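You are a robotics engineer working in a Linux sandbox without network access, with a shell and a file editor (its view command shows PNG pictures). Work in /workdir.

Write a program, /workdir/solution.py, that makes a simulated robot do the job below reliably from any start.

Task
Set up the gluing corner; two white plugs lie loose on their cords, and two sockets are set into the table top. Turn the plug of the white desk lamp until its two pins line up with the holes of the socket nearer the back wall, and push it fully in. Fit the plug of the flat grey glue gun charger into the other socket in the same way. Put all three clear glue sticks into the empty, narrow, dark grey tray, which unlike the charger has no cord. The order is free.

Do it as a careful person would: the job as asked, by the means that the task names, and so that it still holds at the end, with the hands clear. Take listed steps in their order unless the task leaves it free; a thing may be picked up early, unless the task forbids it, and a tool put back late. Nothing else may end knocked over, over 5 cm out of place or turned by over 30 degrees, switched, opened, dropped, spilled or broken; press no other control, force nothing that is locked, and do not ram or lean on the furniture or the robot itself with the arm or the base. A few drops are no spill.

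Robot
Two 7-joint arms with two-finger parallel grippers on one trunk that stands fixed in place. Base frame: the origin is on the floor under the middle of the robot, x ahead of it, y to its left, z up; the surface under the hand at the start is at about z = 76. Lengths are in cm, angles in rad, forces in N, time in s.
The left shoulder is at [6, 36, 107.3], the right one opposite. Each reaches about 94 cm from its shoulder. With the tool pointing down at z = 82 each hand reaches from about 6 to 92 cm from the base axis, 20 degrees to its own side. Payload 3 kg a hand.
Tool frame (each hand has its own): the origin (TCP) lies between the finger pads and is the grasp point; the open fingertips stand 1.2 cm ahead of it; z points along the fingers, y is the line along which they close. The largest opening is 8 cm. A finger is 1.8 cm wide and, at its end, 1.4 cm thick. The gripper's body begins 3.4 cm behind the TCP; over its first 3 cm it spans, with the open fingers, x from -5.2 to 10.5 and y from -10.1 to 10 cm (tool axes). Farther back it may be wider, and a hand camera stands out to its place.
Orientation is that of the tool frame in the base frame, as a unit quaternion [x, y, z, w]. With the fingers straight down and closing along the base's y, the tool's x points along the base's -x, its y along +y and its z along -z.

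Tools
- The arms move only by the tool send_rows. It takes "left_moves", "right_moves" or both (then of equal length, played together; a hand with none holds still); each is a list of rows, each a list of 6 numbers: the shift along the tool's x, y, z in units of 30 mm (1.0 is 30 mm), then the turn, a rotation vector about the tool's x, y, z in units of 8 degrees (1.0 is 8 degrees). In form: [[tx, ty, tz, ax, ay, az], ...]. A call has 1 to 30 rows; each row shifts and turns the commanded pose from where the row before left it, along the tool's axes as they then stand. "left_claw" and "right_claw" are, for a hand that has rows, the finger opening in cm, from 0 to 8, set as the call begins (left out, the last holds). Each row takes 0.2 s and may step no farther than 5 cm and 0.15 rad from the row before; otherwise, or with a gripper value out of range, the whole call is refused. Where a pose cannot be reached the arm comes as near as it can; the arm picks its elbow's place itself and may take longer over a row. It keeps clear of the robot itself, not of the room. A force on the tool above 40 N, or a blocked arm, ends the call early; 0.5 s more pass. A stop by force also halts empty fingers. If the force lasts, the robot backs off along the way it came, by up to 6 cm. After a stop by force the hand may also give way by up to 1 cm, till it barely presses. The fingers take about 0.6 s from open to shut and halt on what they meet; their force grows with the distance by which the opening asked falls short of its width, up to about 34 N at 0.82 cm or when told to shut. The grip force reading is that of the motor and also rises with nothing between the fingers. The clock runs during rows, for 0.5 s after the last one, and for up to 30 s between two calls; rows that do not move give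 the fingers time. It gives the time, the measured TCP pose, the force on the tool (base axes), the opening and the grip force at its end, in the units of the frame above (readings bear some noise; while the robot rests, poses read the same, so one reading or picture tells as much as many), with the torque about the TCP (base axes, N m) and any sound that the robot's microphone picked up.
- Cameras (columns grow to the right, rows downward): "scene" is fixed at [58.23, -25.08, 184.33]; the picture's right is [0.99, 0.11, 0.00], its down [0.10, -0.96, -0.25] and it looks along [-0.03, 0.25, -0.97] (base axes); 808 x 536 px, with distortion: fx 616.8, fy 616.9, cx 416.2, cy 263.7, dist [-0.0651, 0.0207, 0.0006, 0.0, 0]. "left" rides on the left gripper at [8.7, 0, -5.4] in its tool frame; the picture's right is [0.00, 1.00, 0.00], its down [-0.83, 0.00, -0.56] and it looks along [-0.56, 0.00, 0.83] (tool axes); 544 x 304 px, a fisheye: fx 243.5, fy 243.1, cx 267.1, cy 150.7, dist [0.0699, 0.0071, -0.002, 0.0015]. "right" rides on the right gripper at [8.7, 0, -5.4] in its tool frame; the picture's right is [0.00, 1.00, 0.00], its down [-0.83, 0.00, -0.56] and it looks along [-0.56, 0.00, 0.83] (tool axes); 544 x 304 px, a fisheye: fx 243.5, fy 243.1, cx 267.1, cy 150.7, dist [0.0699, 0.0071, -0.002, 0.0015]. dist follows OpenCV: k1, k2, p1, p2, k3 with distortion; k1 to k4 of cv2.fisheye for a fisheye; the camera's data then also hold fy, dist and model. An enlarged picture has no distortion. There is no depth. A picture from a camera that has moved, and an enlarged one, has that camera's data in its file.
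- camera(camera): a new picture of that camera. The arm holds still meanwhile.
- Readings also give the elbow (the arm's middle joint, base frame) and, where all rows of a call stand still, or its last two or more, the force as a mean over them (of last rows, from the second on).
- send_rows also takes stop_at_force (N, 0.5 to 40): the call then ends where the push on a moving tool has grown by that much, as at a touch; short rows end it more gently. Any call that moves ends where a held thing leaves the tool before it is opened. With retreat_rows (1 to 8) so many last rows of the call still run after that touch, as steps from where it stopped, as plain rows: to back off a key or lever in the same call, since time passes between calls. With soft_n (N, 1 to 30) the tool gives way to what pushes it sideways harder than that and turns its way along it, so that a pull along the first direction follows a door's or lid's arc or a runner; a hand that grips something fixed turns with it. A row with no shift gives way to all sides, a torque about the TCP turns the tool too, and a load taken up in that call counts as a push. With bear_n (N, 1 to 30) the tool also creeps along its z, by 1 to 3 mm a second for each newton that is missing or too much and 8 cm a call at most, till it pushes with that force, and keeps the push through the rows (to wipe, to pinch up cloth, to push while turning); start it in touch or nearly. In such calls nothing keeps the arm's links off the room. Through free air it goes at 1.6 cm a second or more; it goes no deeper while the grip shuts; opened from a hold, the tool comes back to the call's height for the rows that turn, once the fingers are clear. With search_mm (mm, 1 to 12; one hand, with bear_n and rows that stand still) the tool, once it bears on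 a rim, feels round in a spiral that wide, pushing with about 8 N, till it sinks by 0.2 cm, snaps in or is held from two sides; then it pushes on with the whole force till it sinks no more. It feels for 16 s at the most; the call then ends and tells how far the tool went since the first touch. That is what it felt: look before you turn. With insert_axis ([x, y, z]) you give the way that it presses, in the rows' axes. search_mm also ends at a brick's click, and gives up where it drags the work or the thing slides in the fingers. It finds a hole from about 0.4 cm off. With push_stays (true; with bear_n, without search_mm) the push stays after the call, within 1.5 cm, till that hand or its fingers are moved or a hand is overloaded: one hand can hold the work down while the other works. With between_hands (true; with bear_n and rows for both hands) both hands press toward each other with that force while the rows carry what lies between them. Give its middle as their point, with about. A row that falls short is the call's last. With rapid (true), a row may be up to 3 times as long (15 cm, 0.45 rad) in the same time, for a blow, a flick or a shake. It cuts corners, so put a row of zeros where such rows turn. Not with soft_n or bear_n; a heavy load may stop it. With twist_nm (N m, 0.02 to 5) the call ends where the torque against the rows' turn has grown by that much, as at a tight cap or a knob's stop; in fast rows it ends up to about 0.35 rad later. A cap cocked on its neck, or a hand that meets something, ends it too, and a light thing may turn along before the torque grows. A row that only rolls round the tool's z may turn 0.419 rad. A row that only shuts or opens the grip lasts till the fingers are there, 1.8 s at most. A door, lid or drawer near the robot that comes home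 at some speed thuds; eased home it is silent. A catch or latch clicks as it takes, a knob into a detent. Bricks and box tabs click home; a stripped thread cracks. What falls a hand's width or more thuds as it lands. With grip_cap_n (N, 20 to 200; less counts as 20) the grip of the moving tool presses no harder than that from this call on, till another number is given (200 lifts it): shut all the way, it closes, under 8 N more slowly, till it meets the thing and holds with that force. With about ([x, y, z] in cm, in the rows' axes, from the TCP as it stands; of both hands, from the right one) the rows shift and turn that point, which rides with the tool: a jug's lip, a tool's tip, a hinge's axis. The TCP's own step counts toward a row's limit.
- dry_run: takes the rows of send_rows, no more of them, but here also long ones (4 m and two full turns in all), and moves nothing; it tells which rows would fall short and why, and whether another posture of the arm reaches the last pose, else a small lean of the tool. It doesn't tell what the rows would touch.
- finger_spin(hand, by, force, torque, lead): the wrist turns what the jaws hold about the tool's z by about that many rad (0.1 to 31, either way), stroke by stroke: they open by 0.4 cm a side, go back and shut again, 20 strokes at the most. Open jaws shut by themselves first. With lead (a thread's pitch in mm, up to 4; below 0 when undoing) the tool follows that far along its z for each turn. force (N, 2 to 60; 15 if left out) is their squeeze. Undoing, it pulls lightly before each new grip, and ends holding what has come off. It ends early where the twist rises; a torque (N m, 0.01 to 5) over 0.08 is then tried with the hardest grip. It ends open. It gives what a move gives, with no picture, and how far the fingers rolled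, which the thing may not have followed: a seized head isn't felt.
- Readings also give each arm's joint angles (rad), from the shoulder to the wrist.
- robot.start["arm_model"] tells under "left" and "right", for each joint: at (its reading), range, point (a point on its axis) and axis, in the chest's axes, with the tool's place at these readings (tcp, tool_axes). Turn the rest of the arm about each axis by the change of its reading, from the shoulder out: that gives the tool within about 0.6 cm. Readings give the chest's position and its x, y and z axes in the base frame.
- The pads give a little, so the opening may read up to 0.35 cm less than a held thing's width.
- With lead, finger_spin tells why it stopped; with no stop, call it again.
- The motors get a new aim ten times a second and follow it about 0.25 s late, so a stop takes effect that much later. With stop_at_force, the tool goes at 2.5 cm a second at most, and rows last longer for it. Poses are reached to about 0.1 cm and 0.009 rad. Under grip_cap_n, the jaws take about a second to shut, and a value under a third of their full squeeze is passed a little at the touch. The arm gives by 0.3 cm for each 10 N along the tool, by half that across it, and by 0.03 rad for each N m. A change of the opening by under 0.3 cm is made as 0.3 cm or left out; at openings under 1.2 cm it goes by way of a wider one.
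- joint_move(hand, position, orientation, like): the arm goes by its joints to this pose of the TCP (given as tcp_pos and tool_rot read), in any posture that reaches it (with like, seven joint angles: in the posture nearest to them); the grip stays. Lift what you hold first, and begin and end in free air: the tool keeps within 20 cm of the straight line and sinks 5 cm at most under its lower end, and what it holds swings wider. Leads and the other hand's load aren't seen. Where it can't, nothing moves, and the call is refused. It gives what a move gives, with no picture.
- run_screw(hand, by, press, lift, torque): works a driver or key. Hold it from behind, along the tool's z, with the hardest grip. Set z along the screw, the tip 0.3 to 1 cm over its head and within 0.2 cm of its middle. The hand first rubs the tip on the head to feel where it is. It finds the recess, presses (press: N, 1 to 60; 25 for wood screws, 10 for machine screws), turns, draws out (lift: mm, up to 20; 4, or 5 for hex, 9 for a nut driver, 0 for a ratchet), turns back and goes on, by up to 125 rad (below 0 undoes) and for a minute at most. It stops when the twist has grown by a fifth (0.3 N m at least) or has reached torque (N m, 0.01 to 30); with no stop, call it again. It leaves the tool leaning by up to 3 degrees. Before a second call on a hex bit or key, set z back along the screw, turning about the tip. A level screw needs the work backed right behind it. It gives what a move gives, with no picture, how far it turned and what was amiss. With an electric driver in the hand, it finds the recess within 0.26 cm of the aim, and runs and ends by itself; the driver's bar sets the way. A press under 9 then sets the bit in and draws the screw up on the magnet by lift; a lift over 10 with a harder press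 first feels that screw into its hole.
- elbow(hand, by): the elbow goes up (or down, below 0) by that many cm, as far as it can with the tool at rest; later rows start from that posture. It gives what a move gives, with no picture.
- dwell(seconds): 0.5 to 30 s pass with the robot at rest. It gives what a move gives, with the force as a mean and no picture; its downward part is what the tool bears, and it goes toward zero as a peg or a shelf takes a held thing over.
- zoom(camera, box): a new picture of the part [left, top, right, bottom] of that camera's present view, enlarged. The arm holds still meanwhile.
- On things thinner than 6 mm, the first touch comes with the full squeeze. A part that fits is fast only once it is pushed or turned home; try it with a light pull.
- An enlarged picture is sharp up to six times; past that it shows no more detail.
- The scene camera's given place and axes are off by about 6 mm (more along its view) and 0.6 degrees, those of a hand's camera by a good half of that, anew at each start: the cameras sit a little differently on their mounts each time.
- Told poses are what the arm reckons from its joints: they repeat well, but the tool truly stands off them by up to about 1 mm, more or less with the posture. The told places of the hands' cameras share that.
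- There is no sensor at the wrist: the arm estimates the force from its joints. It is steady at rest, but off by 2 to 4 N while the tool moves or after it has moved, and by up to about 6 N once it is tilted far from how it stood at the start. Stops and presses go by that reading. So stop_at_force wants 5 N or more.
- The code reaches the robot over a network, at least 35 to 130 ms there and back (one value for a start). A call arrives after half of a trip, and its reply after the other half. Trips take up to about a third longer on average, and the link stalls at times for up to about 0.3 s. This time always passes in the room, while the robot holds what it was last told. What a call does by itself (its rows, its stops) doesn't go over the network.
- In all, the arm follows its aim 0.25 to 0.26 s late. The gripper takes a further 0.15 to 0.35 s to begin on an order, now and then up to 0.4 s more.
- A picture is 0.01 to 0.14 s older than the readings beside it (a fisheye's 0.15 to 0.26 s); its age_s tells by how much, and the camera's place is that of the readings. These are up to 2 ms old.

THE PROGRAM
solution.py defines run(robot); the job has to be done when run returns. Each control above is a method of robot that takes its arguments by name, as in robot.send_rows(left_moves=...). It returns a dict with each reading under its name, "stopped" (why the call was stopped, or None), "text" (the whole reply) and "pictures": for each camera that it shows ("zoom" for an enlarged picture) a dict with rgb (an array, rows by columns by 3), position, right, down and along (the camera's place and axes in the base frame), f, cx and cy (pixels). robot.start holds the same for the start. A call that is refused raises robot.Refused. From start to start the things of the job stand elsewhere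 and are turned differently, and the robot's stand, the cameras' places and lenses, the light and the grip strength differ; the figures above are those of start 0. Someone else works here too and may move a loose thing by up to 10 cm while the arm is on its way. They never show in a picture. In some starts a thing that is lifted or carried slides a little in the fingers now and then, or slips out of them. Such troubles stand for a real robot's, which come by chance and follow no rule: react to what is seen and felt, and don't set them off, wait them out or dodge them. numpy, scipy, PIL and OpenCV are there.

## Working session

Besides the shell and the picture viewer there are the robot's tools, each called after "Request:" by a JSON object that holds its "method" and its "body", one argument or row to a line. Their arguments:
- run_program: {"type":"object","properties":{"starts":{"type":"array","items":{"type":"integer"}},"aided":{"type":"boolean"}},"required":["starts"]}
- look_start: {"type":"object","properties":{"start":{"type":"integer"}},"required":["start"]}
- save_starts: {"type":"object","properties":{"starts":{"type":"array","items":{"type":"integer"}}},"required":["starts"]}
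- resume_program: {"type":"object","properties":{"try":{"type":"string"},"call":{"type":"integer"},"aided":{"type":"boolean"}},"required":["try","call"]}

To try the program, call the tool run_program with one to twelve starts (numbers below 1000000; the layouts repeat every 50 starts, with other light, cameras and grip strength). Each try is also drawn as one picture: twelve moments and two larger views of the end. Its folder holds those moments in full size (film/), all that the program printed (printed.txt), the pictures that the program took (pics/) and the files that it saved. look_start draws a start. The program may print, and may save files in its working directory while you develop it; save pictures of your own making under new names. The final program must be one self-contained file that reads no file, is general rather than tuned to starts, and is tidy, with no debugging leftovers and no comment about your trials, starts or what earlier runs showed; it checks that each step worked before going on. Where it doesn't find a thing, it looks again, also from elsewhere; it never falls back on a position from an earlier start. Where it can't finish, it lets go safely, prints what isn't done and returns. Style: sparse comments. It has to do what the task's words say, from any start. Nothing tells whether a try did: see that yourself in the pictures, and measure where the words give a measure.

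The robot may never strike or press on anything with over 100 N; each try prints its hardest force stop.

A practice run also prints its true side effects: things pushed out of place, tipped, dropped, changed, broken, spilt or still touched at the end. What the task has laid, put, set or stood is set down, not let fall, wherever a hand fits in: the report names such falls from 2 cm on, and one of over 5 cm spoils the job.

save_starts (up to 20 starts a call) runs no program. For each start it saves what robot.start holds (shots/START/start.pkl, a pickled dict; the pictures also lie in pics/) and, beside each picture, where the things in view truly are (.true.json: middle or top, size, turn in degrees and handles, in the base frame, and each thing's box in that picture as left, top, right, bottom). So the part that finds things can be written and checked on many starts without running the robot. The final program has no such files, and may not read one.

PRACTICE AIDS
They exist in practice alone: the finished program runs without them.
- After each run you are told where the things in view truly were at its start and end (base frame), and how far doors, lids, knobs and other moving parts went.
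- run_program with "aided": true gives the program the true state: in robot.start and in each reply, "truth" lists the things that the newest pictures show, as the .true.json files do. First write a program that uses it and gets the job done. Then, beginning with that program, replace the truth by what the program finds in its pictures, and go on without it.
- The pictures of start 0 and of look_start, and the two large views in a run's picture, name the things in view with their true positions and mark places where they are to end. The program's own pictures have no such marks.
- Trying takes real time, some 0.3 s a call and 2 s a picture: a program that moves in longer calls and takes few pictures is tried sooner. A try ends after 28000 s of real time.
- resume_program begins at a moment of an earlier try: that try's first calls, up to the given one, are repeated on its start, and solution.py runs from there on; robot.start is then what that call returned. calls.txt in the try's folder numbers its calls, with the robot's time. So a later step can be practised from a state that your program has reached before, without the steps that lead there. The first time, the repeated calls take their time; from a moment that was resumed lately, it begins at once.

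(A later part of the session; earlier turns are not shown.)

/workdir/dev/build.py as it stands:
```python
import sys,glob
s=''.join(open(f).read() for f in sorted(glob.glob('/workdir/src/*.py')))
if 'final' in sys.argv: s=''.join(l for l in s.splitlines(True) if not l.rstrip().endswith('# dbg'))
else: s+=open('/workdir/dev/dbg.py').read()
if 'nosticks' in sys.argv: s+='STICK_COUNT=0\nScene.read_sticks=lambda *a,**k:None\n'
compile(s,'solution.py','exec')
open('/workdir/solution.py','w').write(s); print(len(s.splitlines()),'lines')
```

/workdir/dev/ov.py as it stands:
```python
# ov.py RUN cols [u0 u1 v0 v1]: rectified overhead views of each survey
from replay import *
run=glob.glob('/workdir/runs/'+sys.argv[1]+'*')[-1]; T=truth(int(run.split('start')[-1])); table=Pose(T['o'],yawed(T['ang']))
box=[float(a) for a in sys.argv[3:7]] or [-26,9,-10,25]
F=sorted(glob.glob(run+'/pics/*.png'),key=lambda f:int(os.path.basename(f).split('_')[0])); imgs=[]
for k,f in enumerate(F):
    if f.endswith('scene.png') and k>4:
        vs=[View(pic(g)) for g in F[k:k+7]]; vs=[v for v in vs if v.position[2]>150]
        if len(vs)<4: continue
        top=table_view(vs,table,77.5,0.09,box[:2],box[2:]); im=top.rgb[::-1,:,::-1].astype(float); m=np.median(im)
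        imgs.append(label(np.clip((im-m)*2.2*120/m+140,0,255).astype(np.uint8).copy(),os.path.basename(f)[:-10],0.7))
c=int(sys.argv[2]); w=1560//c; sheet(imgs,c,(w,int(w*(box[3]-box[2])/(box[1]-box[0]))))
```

```bash
cd /workdir && cp -r src dev/src_bak_091 && python3 dev/build.py nosticks && wc -l solution.py && sed -n 255,330p src/i_scene.py
```

```text
2889 lines
2889 solution.py
                    score = 100.0
                elif name in self.plugs:
                    strayed = norm((plug.centre - self.plugs[name].centre)[:2])
                    score += (20 if self.told_apart else 5) * max(1 - strayed / 10, 0) / (1 + self.doubt(plug))
                options[name].append((score, plug, path))
        note("plugs", [(self.table.local(p.centre)[:2].round().tolist(), round(p.score, 2), round(a[0], 1), round(b[0], 1), len(a[2]) / 2, len(b[2]) / 2) for p, a, b in zip(found, options["lamp"][1:], options["charger"][1:])])  # dbg
        pair = max((pair for pair in itertools.product(*options.values())
                    if pair[0][1] is None or pair[0][1] is not pair[1][1]), key=lambda pair: pair[0][0] + pair[1][0])
        self.plugs, self.cords = {}, {}
        for (_, plug, path), name in sorted(zip(pair, PLUGS), key=lambda choice: -choice[0][0]):
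            if plug and self.cords:
                steps = self.tracer(views, found, *self.cords.values())(plug.world(SLEEVE_END), -plug.frame[:, 1], 25)
                _, path = self.cord_path(name, steps, views[0])
            if plug:
                self.plugs[name], self.cords[name] = plug, path

    def cord(self, name):
        """The model of a plug's cord; where its device is unknown, the cord is taken to run straight."""
        plug = self.plugs[name]
        behind = Pose(plug.world([0, -CORD_LENGTH[name] - 8, 0]), plug.frame @ yawed(np.pi / 2))
        device = self.devices.get(name, behind)
        return Cord(name, plug, self.cords[name], device, FRICTION[name] + 0.05 * self.tangled(name))

    def upset(self, name, cord, trail):
        """The cost of where a cord drags or pushes its device on these ways."""
        joints = cord.joints(trail)
        device = joints[:, :, -1]
        moved = norm(device - device[0]).max(0)
        if name not in self.devices or name == "lamp":
            return (name in self.devices) * 3 * np.maximum(moved - 0.5, 0)
        discs = device[:, :, None] + (joints[:, :, -2] - device)[:, :, None] * np.array([[-0.45], [0], [0.45]])
        sink = lambda gaps, room: np.maximum(room - gaps.min(-1), 0)
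        cost = 0.12 * moved + 12 * cord.folded * np.maximum(cord.strain(trail).max(0) - 0.8, 0)
        for block in self.blocks(name, name + " plug"):
            depth = sink(block.distance(discs), CHARGER_HALF[1])
            cost += 2.5 * (depth.max(0) - depth[0])
        for socket in self.sockets.values():
            butted = sink(flat_gap(socket, PLATE_HALF, discs[:, :, :1]), CHARGER_HALF[1])
            cost += 8 * (butted.max(0) - butted[0])
        inset = self.table.local(device)[..., 1] + 8
        for room, weight in ((11, 1.2), (6, 6.0)):
            cost += weight * np.maximum(min(inset[0, 0], room) - inset.min(0), 0)
        crept = cord.joints(cord.relax(trail[-1], cord.HELD, 0.3 * cord.friction))[:, -1]
        cost += 2.5 * np.clip(-self.table.local(crept)[:, 1], 0, 12)
        wanted = [(self.sockets[name].centre, 2.5)]
        if not self.seated("lamp") and "lamp" in self.plugs:
            swept = sink(norm((joints[:, :, -8:-1] - self.plugs["lamp"].centre)[..., :2]), 4.5)
            cost += 4 * (swept.max(0) - swept[0])
            wanted += [(self.sockets["lamp"].centre, 2.5), (self.plugs["lamp"].centre, 1.0)]
            wanted += [(point, 0.15) for point in self.cords["lamp"][::6]]
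        return cost + sum(weight * sink(norm((discs[-1] - place)[..., :2]), 8) for place, weight in wanted)

    def clutter(self, name, cord, trail, seat):
        """The cost of where a cord comes to lie on these ways to a seat."""
        joints, other = cord.joints(trail[-1]), OTHER[name]
        line = np.concatenate(np.linspace(joints[:, 2:-2], joints[:, 3:-1], 3, endpoint=False), 1)
        costs = 1.5 * cord.strain(trail[-1]) + snag(seat, line) + 8 * np.maximum(np.abs(cord.winding(trail)) - 2.8, 0)
        for jammed, device in self.jams:
            if norm(jammed.world(SLEEVE_END) - seat.world(SLEEVE_END)) < 3:
                costs += 25 * np.clip(1.2 - norm((joints[:, -1] - device)[:, :2]) / 15, 0.2, 1)
        if self.seated(other):
            hooked = self.tangled(name) and seat.local(self.sockets[other].centre)[1] > 0
            return costs + hooked * (15 if self.jams else 28)
        costs += 3 * np.clip(1 - flat_gap(self.sockets[other], PLUG_HALF, line).min(1) / 2, 0, 1) ** 2
        return costs + 15 * np.clip(1 - self.cord_gap(other, line, 20).min(1) / 4, 0, 1)

    def hops(self, name, cord, trail):
        """Extra heights that take the charger's cord over the lamp's plug, or let a folded cord clear the pins."""
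        if name == "lamp" and cord.folded:
            span = norm((self.plugs[name].world(SLEEVE_END) - self.outlet(name))[:2])
            return [[np.clip(np.sqrt(max(CORD_LENGTH[name] ** 2 - span ** 2, 0)) - 7.5, 0, 6), 6]]
        if name == "lamp" or "lamp" not in self.plugs:
            return np.zeros((trail.shape[1], 2))
        gaps = norm((cord.joints(trail) - self.plugs["lamp"].centre)[..., :2]).min(2)
        return np.outer(self.tangled(name) * (gaps.min(0) < np.minimum(gaps[0] - 1, 2)), [7.5, 0])
```

Request:
{"method": "run_program", "body": {
  "starts": [735]
}}

```text
start 735: the program ran to its end; ended at 561 s after 278 calls; force stops 3, the hardest at 62 N; side effects: gun dock tipped; picture: runs/092_start735/film.png
truly, at the start (base frame, cm): glue gun charger plug middle [45.9, -17.4, 78.1], turned -97.0 degrees; socket middle [67.3, -34.1, 75.8], turned -131.0 degrees; craft lamp plug middle [89.8, -38.8, 78.1], turned -53.0 degrees; socket middle [81.9, -47.0, 75.8], turned -131.0 degrees; hot glue stick middle [67.1, 33.0, 76.3], turned -11.0 degrees; glue stick tray top [60.0, 1.6, 76.2], turned 80.0 degrees; hot glue stick middle [33.6, -9.0, 76.3], turned 11.0 degrees; hot glue stick middle [47.2, 18.5, 76.3], turned -81.0 degrees; glue gun charger cord middle [45.1, -18.0, 77.4]; glue gun charger middle [57.8, -25.5, 77.0], turned 150.0 degrees; glue stick tray middle [60.0, 1.6, 76.9], turned 80.0 degrees; polishing cloth middle [41.6, -59.7, 88.3], its own corners [[40.6, -41.4, 88.3], [23.8, -59.9, 88.3], [42.3, -77.1, 88.3], [59.1, -58.6, 88.4]], 100% lying open; spray paint button middle [65.6, -63.3, 104.4], slid to -0.0 (shut 0.0, open 0.2); silicone glue mat middle [83.1, 8.6, 76.1], turned -129.0 degrees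; silver spray paint middle [65.6, -63.3, 95.8], turned -131.0 degrees; glue gun switch middle [84.2, 41.1, 89.1], slid to 0.0 (shut 0.0, open 0.7)
truly, at the end (base frame, cm): glue gun charger plug middle [67.3, -34.1, 77.2], turned -131.0 degrees; socket middle [67.3, -34.1, 75.8], turned -131.0 degrees; craft lamp plug middle [81.9, -47.0, 77.2], turned -132.0 degrees; socket middle [81.9, -47.0, 75.8], turned -131.0 degrees; hot glue stick middle [67.1, 33.0, 76.3], turned -11.0 degrees; glue stick tray top [60.0, 1.6, 76.2], turned 80.0 degrees; hot glue stick middle [33.6, -9.0, 76.3], turned 11.0 degrees; hot glue stick middle [47.2, 18.5, 76.3], turned -81.0 degrees; polishing cloth middle [41.6, -59.7, 88.3], its own corners [[40.6, -41.4, 88.3], [23.8, -59.9, 88.3], [42.3, -77.1, 88.3], [59.1, -58.6, 88.4]], 100% lying open; spray bottle trigger middle [58.0, -70.4, 110.5], turned to -0.0 degrees (shut 0.0, open 20.0); spray paint button middle [65.6, -63.3, 104.4], slid to -0.0 (shut 0.0, open 0.2); spray bottle middle [55.6, -73.1, 101.5], turned -131.0 degrees; silver spray paint middle [65.6, -63.3, 95.8], turned -131.0 degrees; acrylic ice crystal middle [43.4, -87.1, 104.5], turned -167.0 degrees; thread spool middle [43.5, -87.1, 98.6], turned 29.0 degrees; second left findings cabinet drawer middle [45.7, -89.0, 105.5], slid to 0.0 (shut 0.0, open 12.5)
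truly, parts that move: spray paint button slides from 0 (shut) to 2 (open) mm: -0 at the start, -0 to -0 on the way, -0 at the end; glue gun switch slides from 0 (shut) to 7 (open) mm: 0 at the start, 0 to 0 on the way, 0 at the end; lamp key slides from 0 (shut) to 2 (open) mm: -0 at the start, -0 to -0 on the way, -0 at the end; spray bottle trigger turns from 0 (shut) to 20 (open) degrees: -0 at the start, -0 to -0 on the way, -0 at the end; second left findings cabinet drawer slides from 0 (shut) to 125 (open) mm: 0 at the start, 0 to 0 on the way, 0 at the end; top left findings cabinet drawer slides from 0 (shut) to 125 (open) mm: 0 at the start, 0 to 0 on the way, 0 at the end
Not done: the charger does not lie flat on the table
```

```bash
cd /workdir && cp dev/solution_final_090.py solution.py; grep -n -E "STEP|ending|SETBACK|etback|stop|boxes|plan |via|carry" runs/092_start735/log.txt | cut -c1-200; cd dev; python3 ov.py 092_start735 3 -52 9 -18 34
```

```text
7:[17 10s] boxes (1.98 0.72 1.31 1.36) (1.15 1.75 0.70 0.71)
9:[17 10s] STEP lamp
10:[17 10s] ending 101 34.20 34.20 [0.30 5.69] [0.00 0.00 0.00]
11:[17 10s] ending -259 38.37 38.37 [0.30 5.69] [0.00 0.00 0.00]
12:[17 10s] ending -79 0.85 0.85 [0.30 5.69] [0.00 0.00 0.00]
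13:[17 10s] plan right 8.74 grasp [-0.00 -0.60 0.55] -30.00 skew -22.00 goal [0.00 0.00 1.20] turn -79.18
16:[19 38s] plan right 8.84 grasp [-0.00 -0.60 0.55] 32.00 skew -22.00 goal [0.00 0.00 1.20] turn -79.63
19:[22 49s] plan right 7.63 grasp [0.00 0.00 0.70] 32.00 skew -22.00 goal [0.00 0.00 1.20] turn -78.92
24:[28 59s] carry cost 0.00 0.30 turn -57.78
25:[28 59s] seat tilt 0.00 via [nan nan] [0.00 0.00 0.00]
47:[57 93s] boxes (2.00 0.92 1.32 1.38) (1.14 1.75 0.69 0.69)
49:[57 93s] STEP charger
50:[57 93s] ending 146 62.76 37.68 [-51.50 0.00] [2.00 0.00 0.00]
51:[57 93s] plan right 0.79 grasp [0.00 0.00 0.70] 10.00 skew 0.00 goal [-19.50 -0.00 1.20] turn 146.32
54:[59 120s] plan right 0.61 grasp [0.00 0.00 0.70] 10.00 skew 0.00 goal [-19.50 -0.00 1.20] turn 146.73
59:[65 133s] carry cost 0.00 0.44 turn 146.59
60:[65 133s] seat tilt 0.00 via [-51.50 0.00] [2.00 0.00 0.00]
64:[70 150s]    stopped: stopped in row 2 (right hand): the force on the tool passed its limit at 41 N (the readings are from after the
67:[72 152s]    stopped: stopped in row 2 (right hand): the force on the tool passed its limit at 48 N (the readings are from after the
81:[90 178s]    stopped: stopped in row 9 (right hand): the force on the tool changed by as much as was asked; the commanded pose now l
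86:[94 183s]    stopped: stopped in row 3 (right hand): the force on the tool passed its limit at 62 N (the readings are from after the
91:[106 191s] boxes (2.00 1.00 1.33 1.35) (1.14 0.89 0.69 0.68)
97:[112 224s] carry cost 1.00 0.08 turn 20.90
101:[123 240s]    stopped: stopped in row 9 (right hand): the force on the tool changed by as much as was asked; the commanded pose now l
112:[141 254s] boxes (2.00 0.85 0.76 1.33) (1.13 0.67 0.54 0.68)
114:[141 254s] STEP tipped
115:[141 254s] plan right 1.82 grasp [0.00 0.00 0.70] -30.00 skew 0.00 goal [-28.44 32.54 2.20] turn -75.00
118:[143 281s] plan right 1.35 grasp [0.00 0.00 0.70] -30.00 skew 0.00 goal [-28.44 32.54 2.20] turn -75.00
120:[147 290s] carry cost 0.61 0.28 turn -74.90
123:[162 305s] boxes (2.00 1.18 1.33 1.35) (1.14 0.86 0.69 0.69)
125:[163 305s] STEP charger
126:[163 305s] ending 68 12.43 7.55 [-24.03 15.75] [2.00 0.00 0.00]
127:[163 305s] ending -292 25.32 19.20 [-24.03 15.75] [-1.00 0.00 0.00]
128:[163 305s] ending -112 1.23 1.23 [-24.03 15.75] [0.00 0.00 0.00]
129:[163 305s] ending 248 6.90 6.90 [-24.03 15.75] [0.00 0.00 0.00]
130:[163 305s] plan right 0.86 grasp [0.00 0.00 0.70] 0.00 skew 0.00 goal [-19.50 -0.00 1.20] turn -111.86
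133:[165 333s] plan right 0.36 grasp [0.00 0.00 0.70] 0.00 skew 0.00 goal [-19.50 -0.00 1.20] turn -111.04
138:[171 344s] carry cost 0.00 0.30 turn -111.08
139:[171 344s] seat tilt 0.00 via [nan nan] [0.00 0.00 0.00]
145:[179 358s]    stopped: stopped in row 6 (right hand): the force on the tool changed by as much as was asked; the commanded pose now l
162:[196 384s]    stopped: stopped in row 9 (right hand): the force on the tool changed by as much as was asked; the commanded pose now l
174:[215 398s] boxes (2.00 1.06 1.33 1.35) (1.15 0.90 0.69 0.68)
176:[215 398s] STEP tipped
177:[215 398s] plan right 2.20 grasp [0.00 0.00 0.70] -20.00 skew 0.00 goal [-28.19 32.73 2.20] turn 105.00
180:[217 423s] plan right 1.88 grasp [0.00 0.00 0.70] -20.00 skew 0.00 goal [-28.19 32.73 2.20] turn 105.00
182:[221 432s] carry cost 1.15 0.45 turn 105.39
185:[236 449s] boxes (2.00 1.18 1.33 1.35) (1.15 0.81 0.70 0.68)
187:[237 449s] STEP charger
188:[237 449s] ending 145 48.94 15.53 [-3.05 9.50] [1.00 0.00 0.00]
189:[237 449s] ending -215 9.70 9.70 [-23.20 15.25] [0.00 0.00 0.00]
190:[237 449s] ending -35 0.16 0.16 [-23.20 15.25] [0.00 0.00 0.00]
191:[237 449s] ending 325 26.38 16.52 [-23.20 15.25] [1.00 0.00 0.00]
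192:[237 449s] plan right 1.30 grasp [0.00 0.60 0.55] 18.00 skew 0.00 goal [-19.50 -0.00 1.20] turn -35.46
195:[239 481s] plan right 0.53 grasp [0.00 0.00 0.70] -10.00 skew 0.00 goal [-19.50 -0.00 1.20] turn -33.78
198:[241 490s] plan right 0.61 grasp [0.00 0.00 0.70] 18.00 skew 0.00 goal [-19.50 -0.00 1.20] turn -34.91
204:[248 506s] carry cost 0.00 0.23 turn -49.48
205:[248 506s] seat tilt 0.00 via [nan nan] [0.00 0.00 0.00]
211:[256 519s]    stopped: stopped in row 7 (right hand): the force on the tool changed by as much as was asked; the commanded pose now l
226:[277 538s] boxes (2.00 1.00 1.33 1.35) (1.15 0.87 0.69 0.68)
```

View /workdir/dev/a.png

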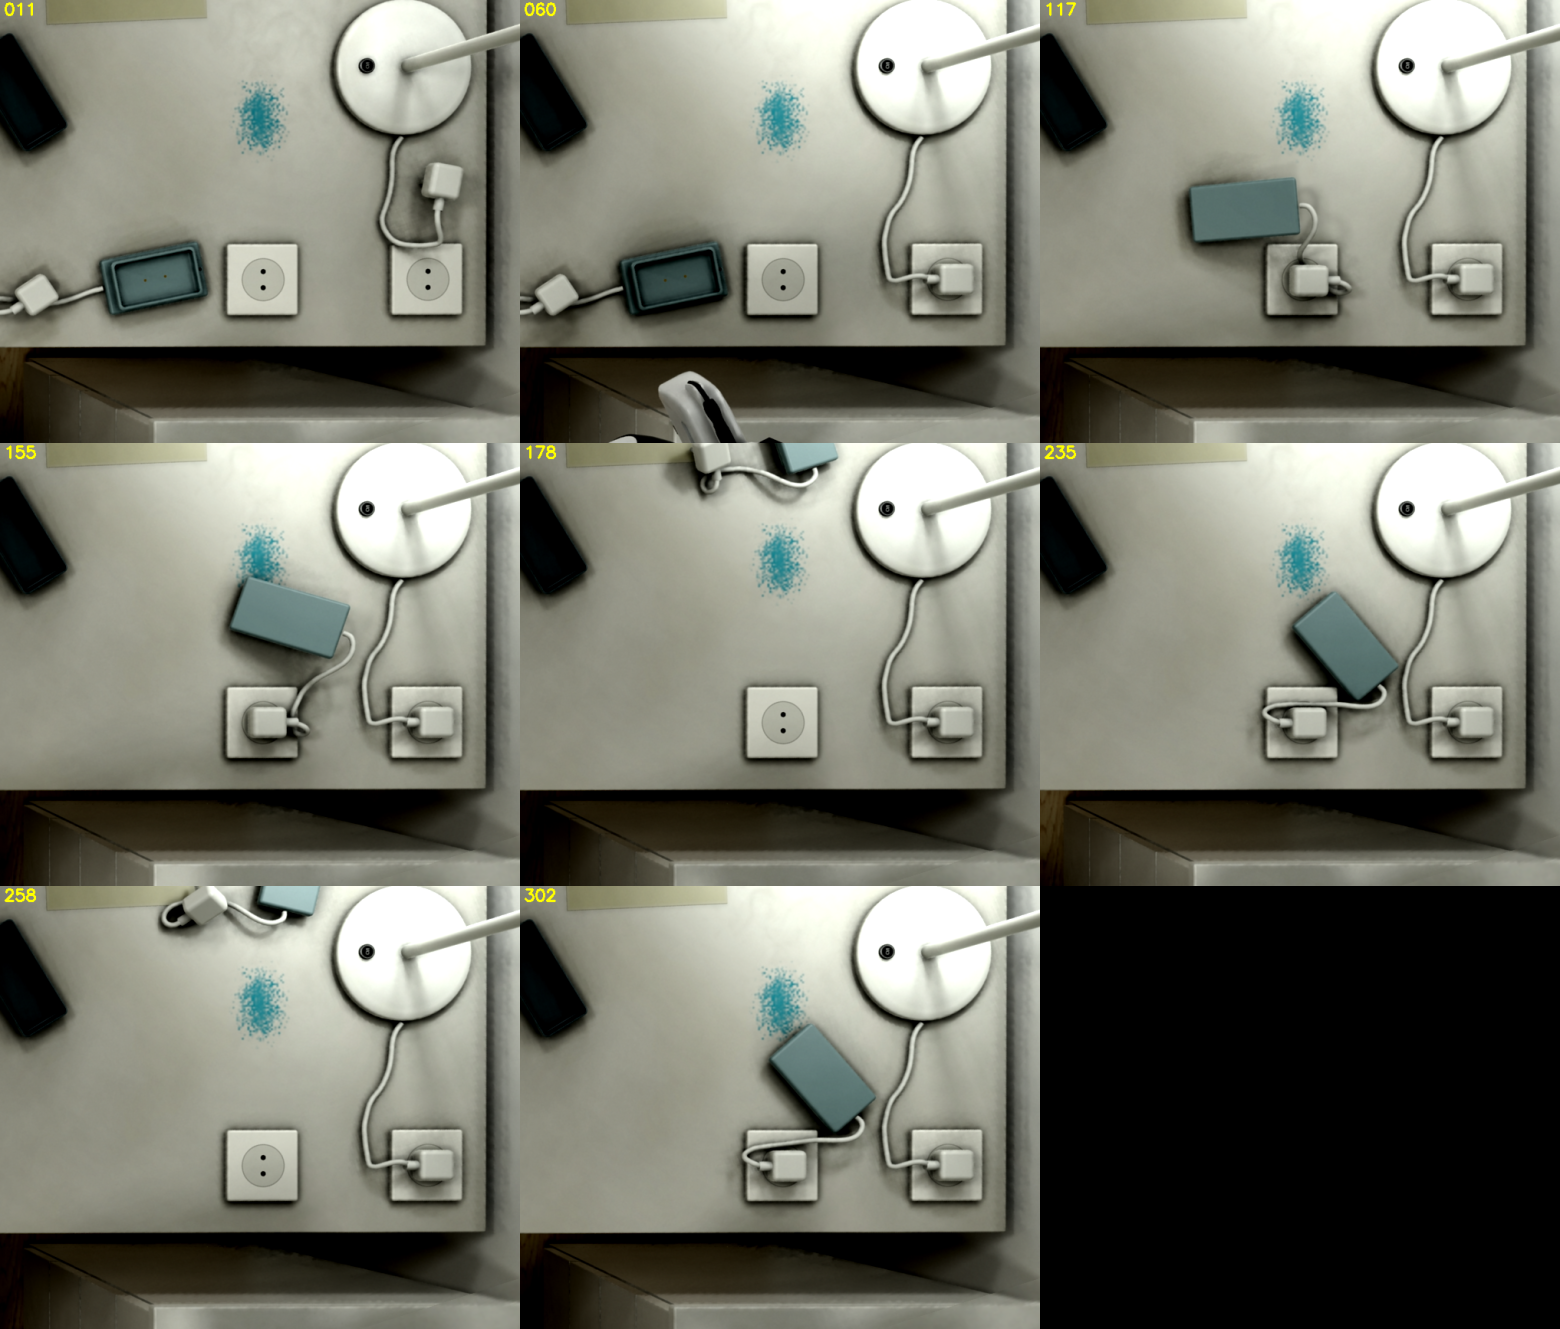

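```bash
cd /workdir && cat dev/t26.py | head -70; cat dev/t29.py; grep -n -E "^35|^9 " dev/base29.txt; grep -n "def " src/j_job.py src/i_scene.py | cut -c1-150; ls -d runs/*start*35 runs/*start*85 2>/dev/null
```

```text
from t_end import *
def scene_of(run,a,b,pre=None):
    run=glob.glob('/workdir/runs/'+run+'*')[-1]; T=truth(int(run.split('start')[-1])); J=Job(FR(T['start']))
    V=Survey(None,[View(pic(f)) for f in sorted(glob.glob(run+'/pics/*.png')) if a<=int(os.path.basename(f)[:3])<=b])
    table=Pose(T['o']+[0,0,.9],yawed(T['ang']))
    V0=View(pic(run+'/pics/002_zoom.png')); far,near=(fit_socket(V0,s,3.0) for s in Scene(table).sockets.values())
    d=table.centre-far.centre
    for v in V: v.position=v.position+d
    S=J.scene=Scene(table); S.read_lamp(V); S.read_light(V[0]); S.read_boxes(V)
    if pre: pre(S)
    S.read_plugs(V); return J,S,V
def home(name,q):
    def f(S):
        s=S.sockets[name]; S.homes[name]=S.plugs[name]=Pose(s.world(SEATED),s.frame@yawed(q*np.pi/2),1.0)
    return f
def draw(S,V,J,n='charger',top_n=4):
    top=table_view(V,S.table,77.5,0.15,(-62,10),(-18,34)); P=lambda pts:np.rint(top.pixels(pts)).astype(np.int32); ims=[]
    En=S.endings(n,J.rig.arms[0].chain.shoulder); C,tr,c=Scene.endings.__globals__['DEBUG']; tr=np.stack(tr,1); c=np.array(c)
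    print('folded',C.folded,'wound',np.degrees(C.wound),len(S.cords[n])/2)
    for e in sorted(En,key=lambda e:e.cost): print('%.1f turn %d'%(e.cost,np.degrees(e.turn)),S.table.local(e.via[:3])[:2],e.via[2:])
    for w in range(4):
        k=c[w].argmin(); j=C.joints(tr[:,w,k]); im=np.clip((top.rgb/np.median(top.rgb)-0.3)*220,0,255).astype(np.uint8)[...,::-1].copy()
        for t,col in ((0,(0,200,255)),(10,(200,200,0)),(20,(0,160,0)),(30,(160,0,160)),(40,(255,0,0))):
            cv2.polylines(im,[P(j[t])],False,col,1+(t==40)); f=Pose(j[t,-1],yawed(tr[t,w,k,-1])); cv2.polylines(im,[P(f.world(CHARGER_HALF*[[1,1,0],[1,-1,0],[-1,-1,0],[-1,1,0]]))],True,col,1); cv2.circle(im,tuple(map(int,P(j[t,0]))),8,col,2)
        ims.append(label(im[::-1].copy(),'%.1f turn %d strain %.2f max %.2f'%(c[w,k],np.degrees(tr[-1,w,k,2]-tr[0,w,k,2]),C.strain(tr[-1,w,k]),C.strain(tr[:,w,k]).max()),0.6))
    return ims
if __name__=='__main__':
    J,S,V=scene_of('090_start735',146,154,home('lamp',-1))
    sheet(draw(S,V,J),2,(720,520))
from t28 import *
D=pickle.load(open('first.pkl','rb')); sh=np.array([6,-36,107.3])
for l in sorted(D)[int(sys.argv[1])::2]:
    run,s=D[l]; S=make(s)
    if 'charger' not in S.devices: continue
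    En=S.endings('charger',sh); C,tr,c=Scene.endings.__globals__['DEBUG']; tr=np.stack(tr,1); c=np.array(c); w,k=np.unravel_index(c.argmin(),c.shape)
    e=min(En,key=lambda e:e.cost); j=C.joints(tr[:,w,k]); rear=j[:,-1]-0.45*(j[:,-2]-j[:,-1])
    d=[np.maximum(3.3-flat_gap(s,PLATE_HALF,rear),0) for s in S.sockets.values()]
    print('%2d %s f%d cost %.1f turn %4d'%(l,run[:3],C.folded,c.min(),np.degrees(e.turn)),S.table.local(e.via[:3])[:2].round(),e.via[2],'rear %.1f'%max(x.max()-x[0] for x in d),'strain %.1f'%C.strain(tr[:,w,k]).max(),'end',S.table.local(j[-1,-1])[:2].round(),flush=True)
35:35 079 f1 cost 23.2 turn  145 [-33.  -1.] -2.0 rear 5.7 strain 0.5 end [-5. 12.]
src/j_job.py:10:def difference(a, b):
src/j_job.py:14:def roll_of(plug):
src/j_job.py:19:def righted(plug, most=None):
src/j_job.py:29:    def __init__(self, plan, held, blocks):
src/j_job.py:35:    def pose(self):
src/j_job.py:38:    def tool_at(self, pose):
src/j_job.py:41:    def mishap(self):
src/j_job.py:45:    def lift(self):
src/j_job.py:49:    def route(self, goals):
src/j_job.py:58:    def carry(self, path, height, shift=(0, 0, 0)):
src/j_job.py:70:    def __init__(self, robot):
src/j_job.py:79:    def travel(self, arm, target, claw=None, without=()):
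src/j_job.py:88:    def park(self, arm, again=True):
src/j_job.py:106:    def unwind(self, arm):
src/j_job.py:116:    def settle(self, arm, target):
src/j_job.py:123:    def find_table(self):
src/j_job.py:137:    def measure_sockets(self):
src/j_job.py:157:        def misfit(x):
src/j_job.py:166:    def survey(self):
src/j_job.py:182:    def missing(self):
src/j_job.py:192:    def search(self, lookout):
src/j_job.py:207:    def look_at_plug(self, arm, plug):
src/j_job.py:219:    def inspect(self, plug):
src/j_job.py:227:    def look_at_held_plug(self, felt=None):
src/j_job.py:239:    def look_at_stick(self, arm, stick):
src/j_job.py:259:    def take(self, thing, choose, look, without=()):
src/j_job.py:289:    def let_go(self):
src/j_job.py:296:    def set_down(self, goals):
src/j_job.py:303:    def put_back(self, goals=()):
src/j_job.py:319:    def recover(self):
src/j_job.py:330:    def plug_goals(self, endings, plug, pivots=0):
src/j_job.py:337:            def pitched(pitch, pins):
src/j_job.py:349:    def handier_goals(self, arm, blocks, name, endings, plug):
src/j_job.py:358:        def resting(move, rolled):
src/j_job.py:362:        def cost_from(move, rolled):
src/j_job.py:388:    def plan_plug(self, blocks, name, endings, plug):
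src/j_job.py:398:    def pull_cord(self, path, blocks, goals_for, heights):
src/j_job.py:427:    def draw_nearer(self, name, blocks):
src/j_job.py:434:        def goals_for(along, bit):
src/j_job.py:443:    def free_cord(self, name, seat, views):
src/j_job.py:453:        def goals_for(along, bit):
src/j_job.py:462:    def connect(self, name):
src/j_job.py:491:    def right_charger(self):
src/j_job.py:510:    def plug_in(self, name, endings):
src/j_job.py:533:    def pivot(self, socket, goal, path):
src/j_job.py:555:    def align(self, socket, goal, path):
src/j_job.py:584:    def push(self, arm, rest, limit, line=UP):
src/j_job.py:603:    def insert(self, name, seat):
src/j_job.py:637:    def press(self, arm, name, seat, snapped, limit=33):
src/j_job.py:663:    def tray_goals(self, stick):
src/j_job.py:668:    def staging_goals(self, blocks, stick):
src/j_job.py:678:    def plan_stick(self, stick):
src/j_job.py:691:    def over_tray(self):
src/j_job.py:723:    def stow(self, stick):
src/j_job.py:740:    def stow_sticks(self):
src/j_job.py:747:    def push_in_stick(self):
src/j_job.py:764:    def hindrance(self, name):
src/j_job.py:773:    def steps(self):
src/j_job.py:787:    def next_step(self):
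src/j_job.py:795:    def undone(self):
src/j_job.py:804:    def work(self):
src/j_job.py:822:def run(robot):
src/i_scene.py:11:    def __init__(self, camera, views):
src/i_scene.py:15:    def showing(self, point, radius, detail=0.1):
src/i_scene.py:16:        def margin(view):
src/i_scene.py:27:def flat_gap(pose, half, points):
src/i_scene.py:35:def apart(thing, others):
src/i_scene.py:39:def lead(name, device, view):
src/i_scene.py:45:def snag(seat, lines):
src/i_scene.py:52:def best_of(things, least):
src/i_scene.py:56:def visits(places, thing):
src/i_scene.py:63:    def __init__(self, table):
src/i_scene.py:70:    def place(self, table):
src/i_scene.py:74:    def seated(self, name):
src/i_scene.py:77:    def charger_tipped(self):
src/i_scene.py:80:    def moved(self, name, plug):
src/i_scene.py:86:    def area(self):
src/i_scene.py:91:    def on_table(self, points, margin):
src/i_scene.py:95:    def outlet(self, name):
src/i_scene.py:98:    def charger_gap(self, points):
src/i_scene.py:101:    def cord_gap(self, name, points, stages=1):
src/i_scene.py:108:    def tangled(self, name):
src/i_scene.py:111:    def blocks(self, *without):
src/i_scene.py:132:    def floor(self, points):
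src/i_scene.py:137:    def doubt(self, thing):
src/i_scene.py:141:    def vacant(self, blocks, point, radius):
src/i_scene.py:145:    def read_boxes(self, views):
src/i_scene.py:161:    def read_lamp(self, views):
src/i_scene.py:170:    def glow(self, view):
src/i_scene.py:181:    def read_light(self, view):
src/i_scene.py:194:    def plugs_in(self, views):
src/i_scene.py:214:    def tracer(self, views, plugs, taken=()):
src/i_scene.py:227:    def caught_strand(self, name, plug, views):
src/i_scene.py:234:    def cord_path(self, name, steps, view):
src/i_scene.py:240:    def read_plugs(self, views):
src/i_scene.py:271:    def cord(self, name):
src/i_scene.py:278:    def upset(self, name, cord, trail):
src/i_scene.py:307:    def clutter(self, name, cord, trail, seat):
src/i_scene.py:321:    def hops(self, name, cord, trail):
src/i_scene.py:331:    def endings(self, name, shoulder):
src/i_scene.py:359:    def drag(self, name, plug):
src/i_scene.py:364:    def bare(self, points):
src/i_scene.py:378:    def sticks_in(self, top, views, count, known=()):
src/i_scene.py:393:    def read_rim(self, views):
src/i_scene.py:401:    def read_sticks(self, views, least):
runs/021_start335
runs/054_start635
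runs/079_start685
runs/090_start735
runs/091_start735
runs/092_start735
```

```bash
cd /workdir && sed -n 330,420p src/i_scene.py; cd dev; python3 ov.py 090_start735 3 -60 9 -18 34
```

```text
    def endings(self, name, shoulder):
        """The ways to seat a plug, straight or by a detour, rated by where its cord and its device come to lie."""
        plug, socket, cord = self.plugs[name], self.sockets[name], self.cord(name)
        blocks, endings = self.blocks(name + " plug", "charger"), []
        places = [socket.world(far * heading(k * np.pi / 6)) for far in (7, 13, 19, 25, 32) for k in range(12)]
        places = [place for place in places if self.vacant(blocks, place, 3.5) and norm((place - shoulder)[:2]) < 81]
        places.insert(0, (plug.centre + socket.centre) / 2)
        vias = [(x, y, ahead) for ahead in (0, -1, 1, -2, 2) for x, y, _ in places]
        vias = np.array(vias if name == "charger" else vias[:1])
        globals()["DEBUG"] = cord, [], []  # dbg
        for quarter in (np.pi / 2, -np.pi / 2):
            for way in goals_at(plug, Pose(socket.world(SEATED), socket.frame @ yawed(quarter))):
                legs = vias - [*plug.centre[:2], -way.turn / 2], [*socket.centre[:2], way.turn / 2] - vias
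                trail = cord.carry(*legs)
                swing = np.ptp(np.broadcast_arrays(0, legs[0][:, 2], way.turn), axis=0)
                detour = sum(norm(leg[:, :2]) for leg in legs) - norm(sum(legs)[:, :2])
                costs = self.upset(name, cord, trail) + self.clutter(name, cord, trail, way) + np.abs(vias[:, 2])
                costs += 0.05 * swing ** 2 + 6 * np.maximum(swing - 3.5, 0) + 0.1 * detour + 2 * (detour > 0.01)
                courses = np.c_[np.r_[[DIRECT[:3]], vias[1:]], self.hops(name, cord, trail)]
                if courses[0, 4]:
                    courses[0, 2] = 0.3 * way.turn
                DEBUG[1].append(trail), DEBUG[2].append(costs)  # dbg
                note("ending", round(np.degrees(way.turn)), costs[0], costs.min(), self.table.local(vias[costs.argmin()])[:2], courses[costs.argmin(), 2:]) if costs.min() < 40 else 0  # dbg
                endings += [Ending(Pose(way.centre, way.frame, 1.0), costs[k], plug, way.turn, courses[k])
                            for k in {0, costs[:len(places)].argmin(), costs.argmin()}]
        least = min(ending.cost for ending in endings)
        return [ending._replace(cost=ending.cost - least) for ending in endings if ending.cost < least + 35]

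    def drag(self, name, plug):
        """How far the cord would have to drag its device for the plug to stand at this pose."""
        outlet = self.outlet(name)
        return 0.0 if outlet is None else max(norm(plug.world([0, -5.3, 0]) - outlet) + 2.5 - CORD_LENGTH[name], 0)

    def bare(self, points):
        """Where nothing known lies on the table."""
        free = self.on_table(points, 1.0)
        things = [(self.tray, TRAY_HALF), (self.devices.get("charger"), CHARGER_HALF)]
        things += [(plug, PLUG_HALF + 1) for plug in self.plugs.values()]
        things += [(socket, PLATE_HALF) for socket in self.sockets.values()]
        for thing, half in things:
            if thing:
                free &= flat_gap(thing, half, points) > 0.7
        if "lamp" in self.devices:
            free &= norm((points - self.devices["lamp"].centre)[..., :2]) > 9.5
        cords = np.concatenate([np.zeros((1, 3)), *self.cords.values()])
        return free & (cKDTree(cords[:, :2]).query(points[..., :2], distance_upper_bound=2)[0] > 1.2)

    def sticks_in(self, top, views, count, known=()):
        """Likely sticks lying in a top view, the surest first."""
        sticks, boxes = [], [box for box in (self.tray, self.devices.get("charger")) if box]
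        for guess in (*known, *stick_candidates(top, self.bare(top.grid()), np.radians(np.arange(0, 180, 2.5)), count)):
            stick = fit_stick(views.showing(guess.centre, 7), guess)
            line = stick.world(np.outer(np.arange(-4, 5), [1, 0, 0]))
            stick.score *= min(guess.score / 0.55, 1) * min(self.bare(line).mean() + 0.35, 1) * 0.7 ** self.doubt(stick)
            if any(flat_gap(box, TRAY_HALF, line).max() < 2.4 for box in boxes):
                stick.score *= 0.5
            elif not self.on_table(stick.centre, 0):
                stick.score *= 0.7
            sticks.append(stick)
        note("sticks", [(self.table.local(s.centre)[:2].round(1).tolist(), round(float(s.score), 2)) for s in sticks])  # dbg
        return sorted((stick for stick in sticks if stick.score > 0.45), key=lambda stick: -stick.score)

    def read_rim(self, views):
        """Finds the end of a stick that lies on the tray's rim."""
        self.perched = None
        if self.tray:
            view = views.showing(self.tray.centre, 7.5, 0.045)
            tray = fit_tray(view, self.tray, (0.5, 0.5))
            self.perched = perched_end(view, tray) if tray.score > 0.5 else None

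    def read_sticks(self, views, least):
        top = table_view(views, self.table, TABLE_Z + STICK_RADIUS, 0.1, (-76, -24), (-12, 64))
        self.sticks = [stick for stick in self.sticks_in(top, views, 8) if stick.score > least]
```

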